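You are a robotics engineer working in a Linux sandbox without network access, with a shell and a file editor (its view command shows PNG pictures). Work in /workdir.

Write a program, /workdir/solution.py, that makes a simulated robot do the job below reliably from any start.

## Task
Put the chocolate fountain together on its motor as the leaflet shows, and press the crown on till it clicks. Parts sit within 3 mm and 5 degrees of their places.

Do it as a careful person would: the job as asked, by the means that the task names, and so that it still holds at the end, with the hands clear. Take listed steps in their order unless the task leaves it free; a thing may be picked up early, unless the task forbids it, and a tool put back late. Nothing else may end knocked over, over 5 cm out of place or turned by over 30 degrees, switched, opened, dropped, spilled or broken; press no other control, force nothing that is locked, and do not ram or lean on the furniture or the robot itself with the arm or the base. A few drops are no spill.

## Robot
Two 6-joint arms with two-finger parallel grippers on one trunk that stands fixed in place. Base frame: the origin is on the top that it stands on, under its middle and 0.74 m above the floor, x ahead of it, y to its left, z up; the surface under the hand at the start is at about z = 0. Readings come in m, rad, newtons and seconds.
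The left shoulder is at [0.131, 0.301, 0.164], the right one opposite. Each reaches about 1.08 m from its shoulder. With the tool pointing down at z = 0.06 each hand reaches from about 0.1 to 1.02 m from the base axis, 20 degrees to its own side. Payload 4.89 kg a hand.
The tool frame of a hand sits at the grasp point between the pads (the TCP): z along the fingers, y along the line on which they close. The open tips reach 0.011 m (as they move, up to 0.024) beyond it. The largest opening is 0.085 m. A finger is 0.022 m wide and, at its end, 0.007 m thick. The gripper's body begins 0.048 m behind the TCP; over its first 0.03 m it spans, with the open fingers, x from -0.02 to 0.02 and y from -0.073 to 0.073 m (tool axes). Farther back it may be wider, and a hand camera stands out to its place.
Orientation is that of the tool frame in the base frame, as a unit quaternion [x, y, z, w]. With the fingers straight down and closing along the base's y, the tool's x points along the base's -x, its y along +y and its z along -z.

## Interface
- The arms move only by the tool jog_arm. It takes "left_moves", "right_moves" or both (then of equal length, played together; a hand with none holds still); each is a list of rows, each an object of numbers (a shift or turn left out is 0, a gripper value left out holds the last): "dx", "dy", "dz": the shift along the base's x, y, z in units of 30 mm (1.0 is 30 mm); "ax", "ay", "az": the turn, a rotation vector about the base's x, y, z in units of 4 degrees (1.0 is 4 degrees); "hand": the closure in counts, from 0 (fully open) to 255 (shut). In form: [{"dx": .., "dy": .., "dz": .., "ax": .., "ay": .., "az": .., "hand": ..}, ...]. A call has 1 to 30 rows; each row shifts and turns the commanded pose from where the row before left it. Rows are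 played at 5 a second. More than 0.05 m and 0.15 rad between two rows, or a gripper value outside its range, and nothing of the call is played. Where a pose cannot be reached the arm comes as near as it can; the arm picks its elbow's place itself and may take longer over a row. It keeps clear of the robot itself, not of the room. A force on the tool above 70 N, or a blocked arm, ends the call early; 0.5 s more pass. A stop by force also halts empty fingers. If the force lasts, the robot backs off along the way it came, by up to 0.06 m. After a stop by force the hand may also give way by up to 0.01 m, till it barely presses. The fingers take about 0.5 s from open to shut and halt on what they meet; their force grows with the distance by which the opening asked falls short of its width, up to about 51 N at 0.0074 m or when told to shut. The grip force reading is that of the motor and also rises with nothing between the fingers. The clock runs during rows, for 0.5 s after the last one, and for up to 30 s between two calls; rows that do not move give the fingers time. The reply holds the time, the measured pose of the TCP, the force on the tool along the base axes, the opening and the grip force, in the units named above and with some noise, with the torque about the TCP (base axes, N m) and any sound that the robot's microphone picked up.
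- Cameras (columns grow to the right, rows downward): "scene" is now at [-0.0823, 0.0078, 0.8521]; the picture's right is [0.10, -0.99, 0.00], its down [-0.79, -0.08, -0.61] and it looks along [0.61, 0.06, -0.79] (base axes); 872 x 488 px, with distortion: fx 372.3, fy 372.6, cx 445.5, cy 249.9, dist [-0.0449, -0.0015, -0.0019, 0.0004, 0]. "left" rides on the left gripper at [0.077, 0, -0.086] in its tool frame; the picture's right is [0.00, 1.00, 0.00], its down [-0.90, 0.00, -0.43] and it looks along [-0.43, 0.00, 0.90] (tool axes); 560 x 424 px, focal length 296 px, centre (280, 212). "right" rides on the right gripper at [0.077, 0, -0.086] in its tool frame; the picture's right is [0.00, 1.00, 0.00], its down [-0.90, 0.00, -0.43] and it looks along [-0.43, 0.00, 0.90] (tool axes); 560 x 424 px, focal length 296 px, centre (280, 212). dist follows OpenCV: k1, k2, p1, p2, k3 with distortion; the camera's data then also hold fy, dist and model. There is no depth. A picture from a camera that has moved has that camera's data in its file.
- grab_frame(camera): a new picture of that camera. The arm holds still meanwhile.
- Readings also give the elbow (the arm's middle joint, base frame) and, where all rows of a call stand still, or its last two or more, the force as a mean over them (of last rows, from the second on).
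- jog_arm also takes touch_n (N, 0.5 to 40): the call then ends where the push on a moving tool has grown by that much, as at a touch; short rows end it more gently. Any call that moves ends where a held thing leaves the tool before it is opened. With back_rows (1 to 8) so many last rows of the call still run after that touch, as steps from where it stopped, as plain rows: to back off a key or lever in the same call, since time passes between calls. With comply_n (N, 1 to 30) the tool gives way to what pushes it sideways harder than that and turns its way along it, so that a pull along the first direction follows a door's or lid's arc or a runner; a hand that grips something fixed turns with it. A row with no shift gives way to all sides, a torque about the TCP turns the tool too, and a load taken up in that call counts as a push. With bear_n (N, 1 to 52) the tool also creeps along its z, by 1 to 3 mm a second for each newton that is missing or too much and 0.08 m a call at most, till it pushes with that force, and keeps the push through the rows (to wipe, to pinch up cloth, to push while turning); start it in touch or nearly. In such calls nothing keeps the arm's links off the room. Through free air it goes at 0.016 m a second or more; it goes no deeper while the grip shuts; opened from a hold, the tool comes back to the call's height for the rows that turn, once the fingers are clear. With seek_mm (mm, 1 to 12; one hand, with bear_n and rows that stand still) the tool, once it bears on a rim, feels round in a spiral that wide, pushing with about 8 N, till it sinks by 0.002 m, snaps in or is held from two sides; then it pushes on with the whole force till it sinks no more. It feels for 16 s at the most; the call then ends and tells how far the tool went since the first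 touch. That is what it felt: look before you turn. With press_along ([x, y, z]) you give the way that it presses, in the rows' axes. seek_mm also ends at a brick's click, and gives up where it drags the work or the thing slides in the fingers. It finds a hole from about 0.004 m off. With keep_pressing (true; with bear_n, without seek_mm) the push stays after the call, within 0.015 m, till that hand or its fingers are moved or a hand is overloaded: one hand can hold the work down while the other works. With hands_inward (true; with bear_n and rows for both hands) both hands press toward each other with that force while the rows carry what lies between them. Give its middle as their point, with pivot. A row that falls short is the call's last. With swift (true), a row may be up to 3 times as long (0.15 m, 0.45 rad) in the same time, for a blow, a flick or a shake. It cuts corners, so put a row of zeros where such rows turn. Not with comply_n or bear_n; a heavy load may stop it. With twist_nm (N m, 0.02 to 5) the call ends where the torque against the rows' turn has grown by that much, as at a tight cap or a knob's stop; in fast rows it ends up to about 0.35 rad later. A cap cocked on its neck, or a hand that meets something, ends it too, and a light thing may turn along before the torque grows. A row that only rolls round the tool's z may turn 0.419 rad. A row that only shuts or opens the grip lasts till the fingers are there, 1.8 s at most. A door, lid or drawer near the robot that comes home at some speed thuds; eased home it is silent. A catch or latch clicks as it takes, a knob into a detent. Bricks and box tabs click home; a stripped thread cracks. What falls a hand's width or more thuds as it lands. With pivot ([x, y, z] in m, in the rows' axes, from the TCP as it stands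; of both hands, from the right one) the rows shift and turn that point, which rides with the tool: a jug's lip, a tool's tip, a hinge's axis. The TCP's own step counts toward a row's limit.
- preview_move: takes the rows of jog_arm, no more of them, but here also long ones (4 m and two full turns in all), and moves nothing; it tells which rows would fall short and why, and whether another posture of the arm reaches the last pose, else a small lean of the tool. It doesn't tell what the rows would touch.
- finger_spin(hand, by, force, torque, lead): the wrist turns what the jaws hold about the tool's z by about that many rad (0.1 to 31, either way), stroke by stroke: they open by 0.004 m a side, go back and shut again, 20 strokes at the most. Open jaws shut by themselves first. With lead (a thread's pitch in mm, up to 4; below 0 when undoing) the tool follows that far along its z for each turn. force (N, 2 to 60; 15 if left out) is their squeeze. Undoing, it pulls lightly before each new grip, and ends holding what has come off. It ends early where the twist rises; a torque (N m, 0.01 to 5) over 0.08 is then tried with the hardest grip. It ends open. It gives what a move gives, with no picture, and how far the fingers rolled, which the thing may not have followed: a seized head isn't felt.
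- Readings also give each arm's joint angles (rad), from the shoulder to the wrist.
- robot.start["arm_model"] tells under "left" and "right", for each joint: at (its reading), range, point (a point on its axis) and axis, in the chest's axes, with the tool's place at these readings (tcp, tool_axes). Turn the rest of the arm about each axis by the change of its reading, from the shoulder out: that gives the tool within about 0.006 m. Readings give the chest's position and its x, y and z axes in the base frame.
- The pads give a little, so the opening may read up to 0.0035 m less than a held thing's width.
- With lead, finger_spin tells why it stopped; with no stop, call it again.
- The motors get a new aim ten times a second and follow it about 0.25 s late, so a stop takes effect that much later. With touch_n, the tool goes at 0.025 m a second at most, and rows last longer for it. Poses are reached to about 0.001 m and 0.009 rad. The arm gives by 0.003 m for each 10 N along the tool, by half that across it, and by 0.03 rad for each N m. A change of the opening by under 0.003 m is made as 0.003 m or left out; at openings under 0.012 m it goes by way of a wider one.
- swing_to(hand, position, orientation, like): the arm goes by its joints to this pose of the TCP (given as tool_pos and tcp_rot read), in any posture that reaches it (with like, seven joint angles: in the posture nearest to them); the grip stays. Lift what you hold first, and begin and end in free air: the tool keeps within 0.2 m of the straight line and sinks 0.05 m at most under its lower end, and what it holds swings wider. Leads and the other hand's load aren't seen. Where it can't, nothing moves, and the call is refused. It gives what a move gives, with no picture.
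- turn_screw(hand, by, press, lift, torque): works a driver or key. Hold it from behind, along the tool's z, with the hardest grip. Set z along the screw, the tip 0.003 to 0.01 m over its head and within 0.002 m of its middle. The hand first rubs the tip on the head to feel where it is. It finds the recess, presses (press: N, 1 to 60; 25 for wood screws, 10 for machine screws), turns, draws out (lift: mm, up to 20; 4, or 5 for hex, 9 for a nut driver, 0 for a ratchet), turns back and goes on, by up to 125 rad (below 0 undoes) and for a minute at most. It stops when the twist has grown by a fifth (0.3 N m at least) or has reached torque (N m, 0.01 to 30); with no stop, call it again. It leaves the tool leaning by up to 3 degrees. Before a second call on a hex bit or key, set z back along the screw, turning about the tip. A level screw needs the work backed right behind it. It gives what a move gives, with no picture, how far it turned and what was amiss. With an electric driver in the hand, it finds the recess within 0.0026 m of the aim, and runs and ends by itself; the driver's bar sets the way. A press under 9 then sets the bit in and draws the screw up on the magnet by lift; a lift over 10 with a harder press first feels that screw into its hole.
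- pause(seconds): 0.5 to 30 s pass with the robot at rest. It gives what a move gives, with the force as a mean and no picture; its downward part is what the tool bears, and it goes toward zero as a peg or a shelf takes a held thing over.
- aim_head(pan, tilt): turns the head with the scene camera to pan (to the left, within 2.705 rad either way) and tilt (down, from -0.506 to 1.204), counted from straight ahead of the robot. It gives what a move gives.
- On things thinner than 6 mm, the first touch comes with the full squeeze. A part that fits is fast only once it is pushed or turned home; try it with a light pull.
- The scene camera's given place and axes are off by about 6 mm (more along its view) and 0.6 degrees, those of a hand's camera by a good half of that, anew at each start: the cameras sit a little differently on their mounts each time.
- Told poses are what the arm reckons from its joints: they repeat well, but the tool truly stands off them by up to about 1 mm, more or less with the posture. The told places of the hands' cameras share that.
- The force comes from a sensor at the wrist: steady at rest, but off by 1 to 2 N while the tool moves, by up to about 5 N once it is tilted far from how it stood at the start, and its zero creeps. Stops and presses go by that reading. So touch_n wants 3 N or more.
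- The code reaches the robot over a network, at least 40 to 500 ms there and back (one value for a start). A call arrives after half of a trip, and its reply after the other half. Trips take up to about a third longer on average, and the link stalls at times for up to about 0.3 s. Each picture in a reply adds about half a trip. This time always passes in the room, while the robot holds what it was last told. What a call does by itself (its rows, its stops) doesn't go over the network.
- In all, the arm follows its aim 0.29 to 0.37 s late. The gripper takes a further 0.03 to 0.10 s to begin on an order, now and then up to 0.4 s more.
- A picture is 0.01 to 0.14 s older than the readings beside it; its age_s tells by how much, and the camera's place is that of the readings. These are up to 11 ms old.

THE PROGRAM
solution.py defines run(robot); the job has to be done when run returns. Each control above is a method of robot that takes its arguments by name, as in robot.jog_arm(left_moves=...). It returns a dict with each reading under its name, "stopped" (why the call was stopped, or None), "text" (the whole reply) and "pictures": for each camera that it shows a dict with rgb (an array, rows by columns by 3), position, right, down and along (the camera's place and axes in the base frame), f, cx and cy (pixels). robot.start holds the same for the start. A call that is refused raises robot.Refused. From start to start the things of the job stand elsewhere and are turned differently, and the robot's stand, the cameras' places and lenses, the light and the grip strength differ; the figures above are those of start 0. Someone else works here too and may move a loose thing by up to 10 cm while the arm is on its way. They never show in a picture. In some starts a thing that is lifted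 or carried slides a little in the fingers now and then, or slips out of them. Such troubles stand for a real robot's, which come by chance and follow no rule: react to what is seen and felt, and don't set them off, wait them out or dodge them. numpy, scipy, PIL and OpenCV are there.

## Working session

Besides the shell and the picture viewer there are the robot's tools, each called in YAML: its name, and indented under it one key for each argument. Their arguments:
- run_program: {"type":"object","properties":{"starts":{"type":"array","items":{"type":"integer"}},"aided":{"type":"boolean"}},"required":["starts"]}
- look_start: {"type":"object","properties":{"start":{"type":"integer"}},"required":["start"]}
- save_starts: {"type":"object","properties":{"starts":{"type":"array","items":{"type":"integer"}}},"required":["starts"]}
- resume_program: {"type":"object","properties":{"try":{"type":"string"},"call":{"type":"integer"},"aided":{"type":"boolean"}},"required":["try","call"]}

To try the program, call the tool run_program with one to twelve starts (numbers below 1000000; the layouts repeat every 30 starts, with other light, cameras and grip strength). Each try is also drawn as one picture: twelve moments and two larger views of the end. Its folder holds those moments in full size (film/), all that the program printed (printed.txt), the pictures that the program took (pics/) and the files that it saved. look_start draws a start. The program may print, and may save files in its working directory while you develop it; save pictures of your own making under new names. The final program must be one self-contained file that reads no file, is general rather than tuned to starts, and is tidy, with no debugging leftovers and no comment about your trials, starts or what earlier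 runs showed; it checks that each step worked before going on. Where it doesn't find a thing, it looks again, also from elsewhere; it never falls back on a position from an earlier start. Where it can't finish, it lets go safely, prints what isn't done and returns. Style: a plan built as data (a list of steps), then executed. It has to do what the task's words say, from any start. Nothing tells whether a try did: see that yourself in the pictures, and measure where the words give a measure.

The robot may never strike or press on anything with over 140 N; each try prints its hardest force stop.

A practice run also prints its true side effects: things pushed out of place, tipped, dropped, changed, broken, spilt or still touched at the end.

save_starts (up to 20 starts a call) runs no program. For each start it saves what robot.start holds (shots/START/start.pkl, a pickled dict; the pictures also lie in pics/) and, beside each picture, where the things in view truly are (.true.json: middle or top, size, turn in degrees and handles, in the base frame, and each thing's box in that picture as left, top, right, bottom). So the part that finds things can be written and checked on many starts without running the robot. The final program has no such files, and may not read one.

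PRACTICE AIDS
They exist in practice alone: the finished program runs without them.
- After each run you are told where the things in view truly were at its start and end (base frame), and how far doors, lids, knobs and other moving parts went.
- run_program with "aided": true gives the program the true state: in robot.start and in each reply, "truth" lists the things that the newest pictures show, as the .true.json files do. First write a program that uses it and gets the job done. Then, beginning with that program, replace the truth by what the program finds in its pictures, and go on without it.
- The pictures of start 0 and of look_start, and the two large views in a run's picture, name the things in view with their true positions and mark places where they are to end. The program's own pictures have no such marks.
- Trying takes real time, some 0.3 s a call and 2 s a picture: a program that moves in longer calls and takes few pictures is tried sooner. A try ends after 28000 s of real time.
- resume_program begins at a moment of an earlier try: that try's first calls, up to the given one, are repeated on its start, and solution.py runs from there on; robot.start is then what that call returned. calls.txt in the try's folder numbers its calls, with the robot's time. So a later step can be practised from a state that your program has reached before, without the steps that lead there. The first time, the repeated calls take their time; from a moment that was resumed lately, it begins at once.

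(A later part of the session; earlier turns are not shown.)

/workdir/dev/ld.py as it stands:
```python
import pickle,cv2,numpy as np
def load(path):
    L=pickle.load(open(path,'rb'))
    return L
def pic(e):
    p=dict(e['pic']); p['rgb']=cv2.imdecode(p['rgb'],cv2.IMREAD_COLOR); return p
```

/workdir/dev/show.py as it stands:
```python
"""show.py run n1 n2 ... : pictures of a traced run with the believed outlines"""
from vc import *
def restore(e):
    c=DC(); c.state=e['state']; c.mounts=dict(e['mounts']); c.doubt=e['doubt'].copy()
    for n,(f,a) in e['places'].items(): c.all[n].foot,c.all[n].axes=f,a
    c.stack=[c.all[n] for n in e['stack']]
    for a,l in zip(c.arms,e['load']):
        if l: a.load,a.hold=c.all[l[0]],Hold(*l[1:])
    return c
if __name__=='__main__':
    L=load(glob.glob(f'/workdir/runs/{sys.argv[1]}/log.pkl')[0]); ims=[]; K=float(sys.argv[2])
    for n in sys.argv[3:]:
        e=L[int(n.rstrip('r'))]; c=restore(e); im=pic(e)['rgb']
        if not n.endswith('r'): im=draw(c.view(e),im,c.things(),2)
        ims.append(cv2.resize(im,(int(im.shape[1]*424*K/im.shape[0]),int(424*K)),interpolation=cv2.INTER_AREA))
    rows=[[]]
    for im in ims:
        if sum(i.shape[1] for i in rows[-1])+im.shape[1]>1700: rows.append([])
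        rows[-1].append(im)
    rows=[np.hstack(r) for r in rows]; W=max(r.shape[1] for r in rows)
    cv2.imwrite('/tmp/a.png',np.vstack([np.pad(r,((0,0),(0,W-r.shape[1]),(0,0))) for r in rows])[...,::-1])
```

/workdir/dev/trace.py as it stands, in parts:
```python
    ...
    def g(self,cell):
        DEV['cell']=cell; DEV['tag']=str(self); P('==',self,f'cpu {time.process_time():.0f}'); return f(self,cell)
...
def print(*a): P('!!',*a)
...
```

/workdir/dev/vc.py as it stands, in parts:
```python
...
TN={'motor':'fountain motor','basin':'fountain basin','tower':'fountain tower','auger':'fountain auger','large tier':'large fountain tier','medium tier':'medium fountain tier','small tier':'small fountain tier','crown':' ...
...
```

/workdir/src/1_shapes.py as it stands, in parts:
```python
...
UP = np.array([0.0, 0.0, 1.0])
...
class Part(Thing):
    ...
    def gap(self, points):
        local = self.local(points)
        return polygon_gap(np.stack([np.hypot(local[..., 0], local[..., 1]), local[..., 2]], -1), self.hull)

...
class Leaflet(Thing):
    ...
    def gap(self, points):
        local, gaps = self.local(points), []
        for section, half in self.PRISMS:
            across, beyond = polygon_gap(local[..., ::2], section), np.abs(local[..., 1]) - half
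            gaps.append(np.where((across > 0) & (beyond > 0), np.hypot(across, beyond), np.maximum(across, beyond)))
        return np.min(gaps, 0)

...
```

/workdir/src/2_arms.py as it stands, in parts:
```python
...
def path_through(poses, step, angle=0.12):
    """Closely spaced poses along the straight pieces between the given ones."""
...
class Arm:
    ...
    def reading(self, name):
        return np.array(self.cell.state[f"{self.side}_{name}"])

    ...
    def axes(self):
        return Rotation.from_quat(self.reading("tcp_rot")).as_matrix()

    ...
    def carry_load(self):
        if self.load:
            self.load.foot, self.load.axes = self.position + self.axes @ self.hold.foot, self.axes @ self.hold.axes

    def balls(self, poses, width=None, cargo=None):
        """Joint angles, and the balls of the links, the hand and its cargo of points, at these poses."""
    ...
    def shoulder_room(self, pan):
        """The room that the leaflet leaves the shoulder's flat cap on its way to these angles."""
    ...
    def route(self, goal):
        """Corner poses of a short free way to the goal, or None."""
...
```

View /tmp/a.png

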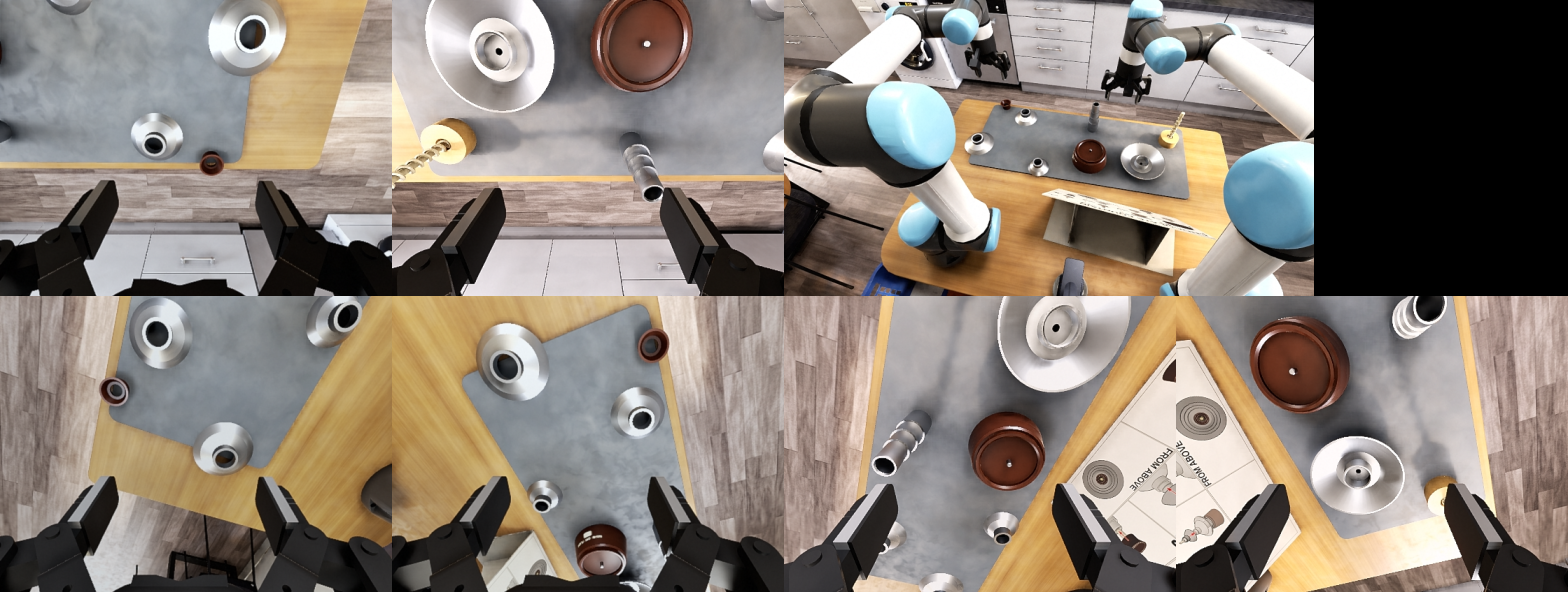

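```bash
cd /workdir && cat > dev/stat.py <<'E'
import sys,glob,re,collections,numpy as np
D=collections.defaultdict(list)
for pat in sys.argv[1:]:
  for d in sorted(glob.glob(f'/workdir/runs/{pat}_*')):
    tag=''
    for l in open(d+'/trace.txt'):
        if '==' in l: tag='find' if 'find' in l else 'leave' if 'look' in l else 'job'
        m=re.search(r'fit v(\d+) (.*) (\d\.\d\d)/(\d+) err \[(.*)\] tilt \S+ ?(.*)',l)
        if m and np.linalg.norm(np.array(m[5].split(),float))<(6 if 'leaf' not in l else 20):
            D[(tag if tag!='job' or not m[6] else 'held',m[2])].append(float(m[3]))
            if 'leaf' in l: print(m[6],end=' | ')
print()
for k in sorted(D): v=np.array(D[k]); print(k,len(v),np.sort(v)[:3],np.median(v))
E
mv dev/stat.py dev/stats.py; python dev/stats.py 014; python dev/show.py 014_start54 1 77 77r 78
```

```text
0.78 0.55 0.47 0.46 | 0.74 0.66 0.63 0.55 | 0.82 0.82 0.55 0.49 | 0.85 0.59 0.49 0.45 | 0.81 0.55 0.54 0.53 | 0.67 0.52 0.50 0.47 | 0.77 0.46 0.43 0.42 | 0.85 0.52 0.48 0.47 | 0.75 0.66 0.55 0.50 | 
('find', 'auger') 10 [0.38 0.42 0.44] 0.46499999999999997
('find', 'basin') 17 [0.45 0.57 0.59] 0.66
('find', 'basin+') 9 [0.61 0.62 0.63] 0.66
('find', 'crown') 12 [0.5  0.57 0.57] 0.635
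('find', 'large tier') 13 [0.46 0.62 0.63] 0.69
('find', 'large tier+') 10 [0.6  0.63 0.64] 0.66
('find', 'leaflet') 9 [0.67 0.74 0.75] 0.78
('find', 'medium tier') 13 [0.56 0.57 0.57] 0.65
('find', 'motor') 11 [0.48 0.51 0.57] 0.64
('find', 'small tier') 11 [0.61 0.61 0.61] 0.65
('find', 'stand') 9 [0.56 0.65 0.67] 0.68
('find', 'tower') 11 [0.5  0.5  0.53] 0.57
('held', 'auger') 18 [0.42 0.43 0.44] 0.495
('held', 'basin') 76 [0.67 0.67 0.67] 0.8
('held', 'crown') 16 [0.42 0.44 0.57] 0.655
('held', 'large tier') 19 [0.52 0.52 0.64] 0.7
('held', 'medium tier') 18 [0.5  0.52 0.58] 0.66
('held', 'small tier') 18 [0.51 0.57 0.58] 0.665
('held', 'tower') 18 [0.55 0.56 0.56] 0.62
('job', 'auger') 36 [0.4  0.4  0.42] 0.51
('job', 'basin') 53 [0.61 0.65 0.66] 0.76
('job', 'basin+') 37 [0.57 0.61 0.61] 0.67
('job', 'crown') 36 [0.54 0.56 0.57] 0.7
('job', 'large tier') 42 [0.62 0.63 0.64] 0.73
('job', 'medium tier') 39 [0.56 0.58 0.59] 0.7
('job', 'motor') 28 [0.41 0.42 0.51] 0.635
('job', 'small tier') 39 [0.56 0.6  0.62] 0.71
('job', 'tower') 39 [0.51 0.52 0.53] 0.6
('job', 'tower+') 193 [0.41 0.46 0.48] 0.64
('leave', 'auger') 8 [0.51 0.52 0.55] 0.575
('leave', 'basin') 8 [0.67 0.71 0.73] 0.74
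('leave', 'crown') 10 [0.54 0.58 0.58] 0.62
('leave', 'large tier') 8 [0.75 0.78 0.78] 0.8
('leave', 'medium tier') 8 [0.34 0.34 0.39] 0.4
('leave', 'motor') 1 [0.68] 0.68
('leave', 'small tier') 10 [0.41 0.44 0.47] 0.495
```

View /tmp/a.png

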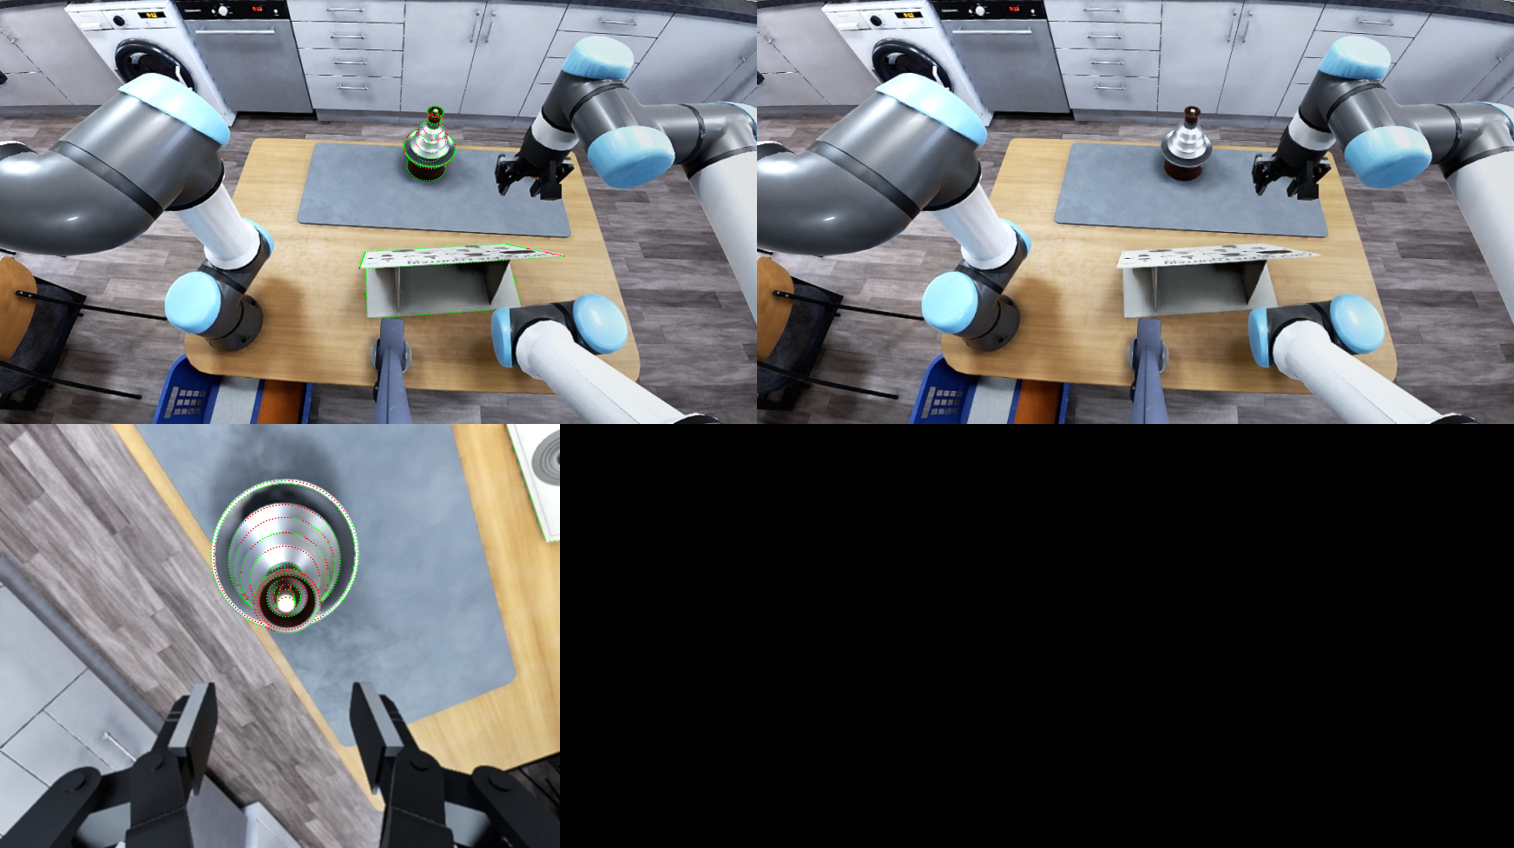

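```bash
cd /workdir && for s in 43 44 45 56; do echo "--- $s"; grep -B3 -A4 'slipped\|met something' runs/014_start$s/trace.txt | grep -v '==' | cut -c1-125; done; grep -n "held thing" runs/014_start44/calls.txt | head -3; sed -n 186,196p runs/014_start44/calls.txt | cut -c1-150
```

```text
--- 43
  270   fit v39 large tier 0.72/553 err [ 1.9  0.4 -0.4] tilt 0.0/0 
  273   fit v40 large tier 0.73/472 err [ 1.9  0.5 -0.4] tilt 0.0/0 
  278   STOP stopped in row 3 (left hand): the held thing left the tool; the commanded pose is now the measured o
  278 !! Trouble in the step 'put the large tier on the tower': the large tier slipped out of the fingers
  311   fit v41 large tier 0.69/1152 err [ 1.   0.3 -0. ] tilt 0.0/0 0.69 0.69 0.69 0.69
  311   grip left [80. -0. 60.] [40. -0. 60.]
--
  384   fit v55 medium tier 0.72/488 err [ 1.1  0.5 -0.4] tilt 0.0/0 
  387   fit v56 medium tier 0.73/446 err [ 1.4  0.4 -0.3] tilt 0.0/0 
  394   STOP stopped in row 6 (left hand): the held thing left the tool; the commanded pose is now the measured o
  394 !! Trouble in the step 'put the medium tier on the tower': the medium tier slipped out of the fingers
  423   fit v57 medium tier 0.71/962 err [ 1.6 -0.4  0. ] tilt 0.0/0 0.71 0.71 0.20 0.18
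  423   grip left [50. -0. 60.] [30. -0. 60.]
--- 44
  334   fit v58 crown 0.68/471 err [ 1.7  0.3 -0.5] tilt 0.0/0 
  342   heard thud
  342   STOP stopped in row 12 (left hand): the held thing left the tool; the commanded pose is now the measured 
  342 !! Trouble in the step 'put the crown on the tower': the crown slipped out of the fingers
  367   fit v59 crown 0.65/537 err [ 0.7 -0.  -0. ] tilt 180.0/180 0.65 0.65 0.35 0.34
  367 !! Trouble in the step 'put the crown on the tower': no grip can bring the crown to its place
--- 45
  132   fit v18 tower 0.61/468 err [ 0.6 -0.2 -0.4] tilt 0.1/0 
  134   fit v19 tower 0.66/557 err [ 0.8 -0.4 -0.6] tilt 0.1/0 
  140   STOP stopped in row 4 (right hand): the held thing left the tool; the commanded pose is now the measured 
  140 !! Trouble in the step 'put the tower on the basin': the tower slipped out of the fingers
  166   fit v20 tower 0.64/1139 err [ 0.9 -0.4 -0. ] tilt 0.0/0 0.64 0.30 0.21 0.19
  166   grip right [ 10.  -0. -25.] [ 30.   0. -25.]
--
  281   fit v42 large tier 0.74/563 err [ 1.7  0.9 -0.3] tilt 0.0/0 
  284   fit v43 large tier 0.76/482 err [ 1.6  0.9 -0.2] tilt 0.1/0 
  289   STOP stopped in row 3 (left hand): the held thing left the tool; the commanded pose is now the measured o
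  289 !! Trouble in the step 'put the large tier on the tower': the large tier slipped out of the fingers
  322   fit v44 large tier 0.73/1166 err [ 1.2 -0.4 -0.1] tilt 0.0/0 0.73 0.73 0.73 0.73
  322   grip left [100.  -0.  60.] [60. -0. 60.]
--
  351   fit v52 large tier 0.70/421 err [0.9 0.7 0.5] tilt 0.3/0 0.70 0.70
  351   fit v52 tower+ 0.56/476 err [ 0.7 -0.2  0.1] tilt 0.1/0 
  363   touch [ 0.2  0.5 37. ] [ 1.6 -2.   3. ]
  363 !! Trouble in the step 'put the large tier on the tower': the large tier met something over its seat
  367   fit v54 large tier 0.71/378 err [0.8 0.2 0.2] tilt 0.3/0 0.71 0.24
  367   fit v54 tower+ 0.57/495 err [ 0.7 -0.2  0.1] tilt 0.1/0 
  381   fit v56 large tier 0.69/218 err [ 0.9 -0.   0.4] tilt 0.2/0 0.70 0.69
--- 56
  351   fit v50 small tier 0.77/408 err [ 1.6 -0.1 -0.1] tilt 0.0/0 
  355   fit v51 small tier 0.78/453 err [ 1.8 -0.2  0.1] tilt 0.0/0 
  360   STOP stopped in row 3 (left hand): the held thing left the tool; the commanded pose is now the measured o
  360 !! Trouble in the step 'put the small tier on the tower': the small tier slipped out of the fingers
  397   fit v52 small tier 0.72/811 err [ 1.4 -0.6  0. ] tilt 0.0/0 0.72 0.72 0.72 0.72
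  397   grip left [30.  0. 60.] [40. -0. 60.]
186 310.9 s jog_arm
187 313.1 s jog_arm
188 315.3 s jog_arm
189 316.6 s jog_arm
190 318.8 s jog_arm
191 319.0 s grab_frame
192 320.9 s jog_arm
193 324.6 s jog_arm
194 324.8 s grab_frame
195 328.3 s jog_arm
196 328.4 s grab_frame
```

```bash
cd /workdir && python - <<'E'
import sys; sys.path[:0]=['dev']
from vc import *
import re
for s,name,v in ((43,'large tier',41),(43,'medium tier',57),(44,'crown',59),(45,'tower',20),(45,'large tier',44),(56,'small tier',52)):
    L=load(f'runs/014_start{s}/log.pkl'); a,b=L[v-1],L[v+2]
    print(s,name,'from',a['T'][TN[name]]['centre'],'landed',b['T'][TN[name]]['centre'],b['T'][TN[name]]['tilt'],'motor',a['T']['fountain motor']['centre'][:2])
E
sed -n 198,206p runs/014_start44/calls.txt | cut -c1-150; grep -n "^[0-9]* 36[0-3]\.\|^[0-9]* 35[1-9]\." runs/014_start45/calls.txt; python dev/show.py 014_start45 1 52 54 56
```

```text
43 large tier from [0.467, 0.306, 0.026] landed [0.469, 0.304, 0.026] 0 motor [0.491, 0.011]
43 medium tier from [0.602, 0.218, 0.026] landed [0.609, 0.173, 0.026] 0 motor [0.491, 0.011]
44 crown from [0.682, 0.326, 0.022] landed [0.618, 0.188, 0.022] 180 motor [0.488, -0.019]
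45 tower from [0.612, -0.218, 0.083] landed [0.621, -0.21, 0.083] 0 motor [0.658, -0.022]
45 large tier from [0.483, 0.3, 0.026] landed [0.486, 0.301, 0.026] 0 motor [0.658, -0.022]
56 small tier from [0.159, 0.028, 0.026] landed [0.16, 0.027, 0.026] 0 motor [0.404, 0.03]
198 331.5 s grab_frame
199 334.1 s jog_arm
200 334.2 s grab_frame
201 335.4 s jog_arm
202 337.3 s jog_arm
203 338.7 s jog_arm
204 341.7 s jog_arm
205 344.3 s pause
206 345.9 s jog_arm
181:181 351.0 s grab_frame
182:182 351.4 s grab_frame
183:183 353.6 s jog_arm
184:184 354.6 s jog_arm
185:185 355.6 s jog_arm
186:186 356.7 s jog_arm
187:187 357.7 s jog_arm
188:188 363.1 s jog_arm
```

View /tmp/a.png

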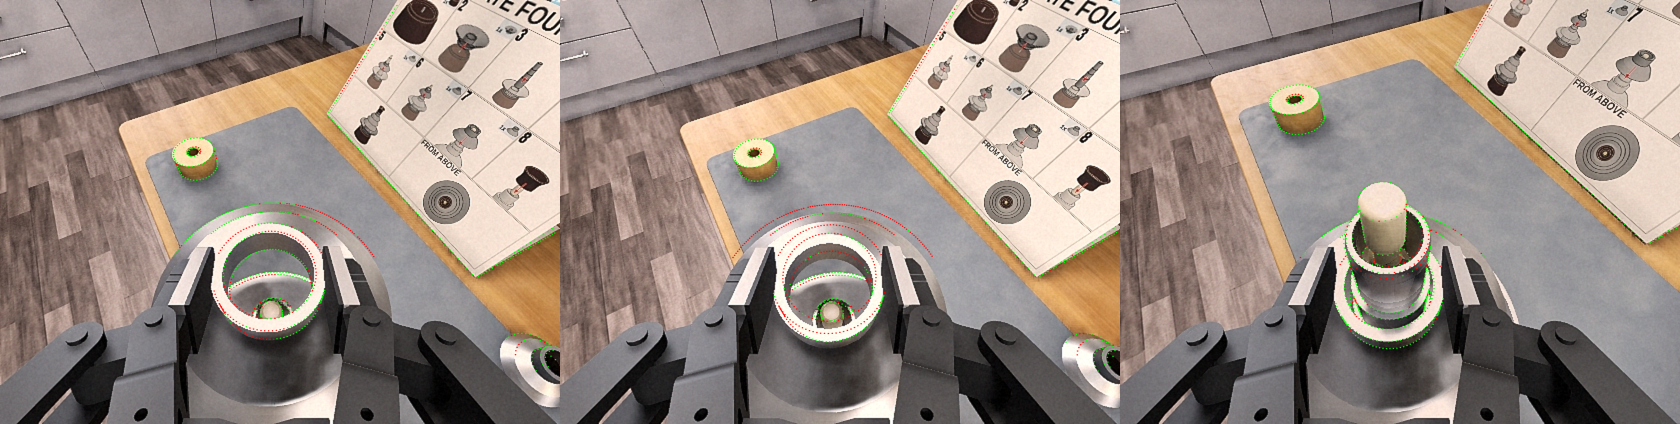

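```bash
cd /workdir && grep -n -B9 -A2 'MOVED fountain leaflet' runs/014_start50/trace.txt | cut -c1-110; python - <<'E'
import sys; sys.path[:0]=['dev']
from show import *
L=load('runs/014_start50/log.pkl')
for n,e in enumerate(L):
    if 28<n<48:
        c=restore(e); a=c.arms[0]; j,C,R=a.balls(a.pose); g=c.leaflet.gap(C)-R
        print(n,e['cam'],round(e['state']['time_s']),e['T']['fountain leaflet']['centre'],e['T']['fountain leaflet']['yaw'],a.reading('joint angles'),'gap',round(g.min()*1e3),g.argmin(),round(float(a.shoulder_room(j[0]))*1e3))
print(c.leaflet.foot*1e3,np.degrees(np.arctan2(c.leaflet.axes[1,0],c.leaflet.axes[0,0])))
E
```

```text
58-  266   touch [1.7 0.4 0.4] [0.6 2.1 1. ]
59-  270   fit v37 tower+ 0.57/777 err [ 0.3 -0.6  0.1] tilt 0.0/0 
60-  270   fit v37 auger 0.45/44 err [-2.  -1.8  0.4] tilt 0.1/0 
61-  270 == put the large tier on the tower cpu 95
62-  270   grip left [10.  0. 60.] [-130.   -0.   60.]
63-  281   fit v38 tower+ 0.62/672 err [ 2.3  0.8 -0.3] tilt 0.1/0 
64-  292   fit v39 large tier 0.70/525 err [ 2.3 -0.1 -0.3] tilt 0.0/0 
65-  296   fit v40 large tier 0.73/570 err [ 2.1 -0.1 -0.6] tilt 0.0/0 
66-  300   fit v41 large tier 0.73/491 err [ 2.1  0.1 -0.9] tilt 0.0/0 
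67:  316   MOVED fountain leaflet [0.22, 0.028, 0.133] [0.228, 0.029, 0.133] 0
68-  316   fit v42 large tier 0.69/445 err [ 1.   1.7 -1.7] tilt 0.3/0 0.69 0.45
69-  316   fit v42 tower+ 0.56/501 err [ 1.6  1.  -0.2] tilt 0.1/0 
29 right 209 [0.22, 0.028, 0.133] 93.0 [-0.18 -0.32  0.    1.57  1.26  1.57 -0.18] gap 47 10 22
30 right 214 [0.22, 0.028, 0.133] 93.0 [-0.18 -0.32  0.    1.57  1.26  1.57 -0.18] gap 47 10 22
31 right 218 [0.22, 0.028, 0.133] 93.0 [-0.18 -0.32  0.    1.57  1.26  1.57 -0.18] gap 47 10 22
32 right 222 [0.22, 0.028, 0.133] 93.0 [-0.18 -0.32  0.    1.57  1.26  1.57 -0.18] gap 47 10 22
33 right 225 [0.22, 0.028, 0.133] 93.0 [-0.18 -0.32  0.    1.57  1.26  1.57 -0.18] gap 47 10 22
34 right 235 [0.22, 0.028, 0.133] 93.0 [-0.18 -0.32  0.    1.57  1.26  1.57 -0.18] gap 47 10 22
35 scene 235 [0.22, 0.028, 0.133] 93.0 [-0.18 -0.32  0.    1.57  1.26  1.57 -0.18] gap 47 10 22
36 right 244 [0.22, 0.028, 0.133] 93.0 [-0.18 -0.32  0.    1.57  1.26  1.57 -0.18] gap 47 10 22
37 right 270 [0.22, 0.028, 0.133] 93.0 [-0.18 -0.32  0.    1.57  1.26  1.57 -0.18] gap 47 10 22
38 left 281 [0.22, 0.028, 0.133] 93.0 [ 1.    0.39  0.    1.29  1.19  2.54 -1.  ] gap 134 12 216
39 left 292 [0.22, 0.028, 0.133] 93.0 [-0.29  0.82  0.    1.15  0.93  1.67 -0.06] gap 13 10 7
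40 left 296 [0.22, 0.028, 0.133] 93.0 [-0.3   0.76  0.    1.33  1.04  1.68 -0.06] gap 13 10 6
41 left 300 [0.22, 0.028, 0.133] 93.0 [-0.3   0.72  0.    1.46  1.13  1.68 -0.07] gap 13 10 5
42 left 316 [0.228, 0.029, 0.133] 91.0 [ 0.9   0.33  0.    1.5   1.49  2.58 -1.17] gap 128 12 201
43 scene 316 [0.228, 0.029, 0.133] 91.0 [ 0.9   0.33  0.    1.5   1.49  2.58 -1.17] gap 128 12 201
44 left 331 [0.228, 0.029, 0.133] 91.0 [ 0.91  0.43  0.    1.67  1.75  2.58 -1.16] gap 78 39 202
45 left 346 [0.228, 0.029, 0.133] 91.0 [ 1.    0.48  0.    1.56  1.59  2.54 -1.02] gap 64 39 216
46 right 359 [0.228, 0.029, 0.133] 91.0 [-0.18 -0.31  0.    1.56  1.25  1.57 -0.18] gap 47 10 21
47 right 363 [0.228, 0.029, 0.133] 91.0 [-0.18 -0.31  0.    1.56  1.25  1.57 -0.18] gap 47 10 21
[221.04  29.45   2.19] 2.576282547162555
```

```bash
cd /workdir && python - <<'E'
import sys; sys.path[:0]=['dev']
from show import *
L=load('runs/014_start50/log.pkl')
for n,m in ((37,38),(38,39),(41,42)):
    g=restore(L[m]); c=restore(L[n]); a=c.arms[0]
    if n==41:
        a.load,a.hold=c.parts['large tier'],g.arms[0].hold; st=dict(c.state); st['left_tool_pos']=a.position+UP*.03; c.state=st; a.carry_load()
    t=time.time(); way=a.route(g.arms[0].pose); print(n,'->',m,round(time.time()-t,1)); print(way*[1,1,1,57.3,57.3,57.3])
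    P=path_through(way,0.03,.15); j,C,R=a.balls(P); G=c.leaflet.gap(C)-R
    print(' gap',np.int32(G.min(1)*1e3)); print(' ball',G.argmin(1)); print(' pan',np.int32(j[:,0]*100)); print(' lift',np.int32(j[:,1]*100))
E
```

```text
37 -> 38 0.0Traceback (most recent call last):
  File "<stdin>", line 8, in <module>
TypeError: can't multiply sequence by non-int of type 'NoneType'
```

```bash
cd /workdir && python - <<'E'
import sys; sys.path[:0]=['dev']
from show import *
L=load('runs/014_start50/log.pkl')
for n,m in ((38,39),(41,42)):
    g=restore(L[m]); c=restore(L[n]); a=c.arms[0]
    if n==41:
        a.load,a.hold=c.parts['large tier'],g.arms[0].hold; st=dict(c.state); st['left_tool_pos']=a.position+UP*.03; c.state=st; a.carry_load()
    t=time.time(); way=a.route(g.arms[0].pose); print(n,'->',m,round(time.time()-t,1)); print(way*[1,1,1,57.3,57.3,57.3])
    P=path_through(way,0.03,.15); j,C,R=a.balls(P); G=c.leaflet.gap(C)-R
    print(' gap',np.int32(G.min(1)*1e3)); print(' ball',G.argmin(1)); print(' pan',np.int32(j[:,0]*100)); print(' lift',np.int32(j[:,1]*100))
E
grep " 2[89][0-9]\.\| 3[01][0-9]\." runs/014_start50/calls.txt | tr '\n' ';'; ls runs/014_start50/film
```

```text
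38 -> 39 3.2
[[   0.43   -0.03    0.35 -129.66    0.04   60.2 ]
 [   0.4     0.29    0.19  -16.71    0.05   59.9 ]
 [   0.49    0.52    0.07   11.37    0.06   59.72]
 [   0.58    0.46    0.09    9.79    0.06   59.72]]
 gap [133 125 116 108  99  91  83  75  66  58  49  41  33  26  20  13   7   2   0   1   4   9  13  15  19  17  15  14  12]
 ball [12 13 13 13 13 13 13 12 12 12 12 12 12 12 12 11 11 11 11 11 11 11 10 10 10 10 10 10 10]
 pan [100  96  92  88  83  78  72  66  59  52  44  36  28  20  11   5   0  -6 -12 -17 -23 -28 -32 -37 -42 -38 -35 -31 -28]
 lift [39 41 43 45 45 46 46 45 44 43 42 41 39 38 37 38 40 42 45 47 51 54 58 62 66 69 73 77 81]
41 -> 42 3.9
[[   0.51    0.45    0.08    9.81   -0.13   60.24]
 [   0.42    0.31    0.25   13.07    0.03   60.15]
 [   0.52    0.05    0.34 -115.24    0.52   59.84]
 [   0.47    0.02    0.31 -129.48    0.52   59.84]]
 gap [ 12  11   9   6   3   2   3   4   7   9  12  14  16  19  23  28  35  41  48  56  65  75  86  96 108 118 127]
 ball [10 10 11 11 11 11 11 11 11 11 11 12 12 12 12 12 12 13 13 13 13 13 13 13 12 12 12]
 pan [-30 -28 -26 -24 -22 -20 -18 -15 -13  -4   3  11  19  27  34  40  47  52  58  63  68  72  75  78  82  86  90]
 lift [68 62 57 52 47 43 38 34 30 34 38 41 44 47 50 52 54 54 55 54 52 50 47 43 39 35 32]
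125 281.3 s jog_arm;126 281.8 s grab_frame;127 292.2 s jog_arm;128 292.8 s grab_frame;129 296.1 s jog_arm;130 296.6 s grab_frame;131 299.6 s jog_arm;132 300.1 s grab_frame;133 301.8 s jog_arm;134 303.6 s jog_arm;135 305.3 s jog_arm;136 315.9 s jog_arm;137 316.3 s grab_frame;138 317.1 s grab_frame;139 319.6 s jog_arm;00_0s.png
01_28s.png
02_93s.png
03_118s.png
04_147s.png
05_186s.png
06_231s.png
07_281s.png
08_337s.png
09_402s.png
10_518s.png
11_586s.png
```

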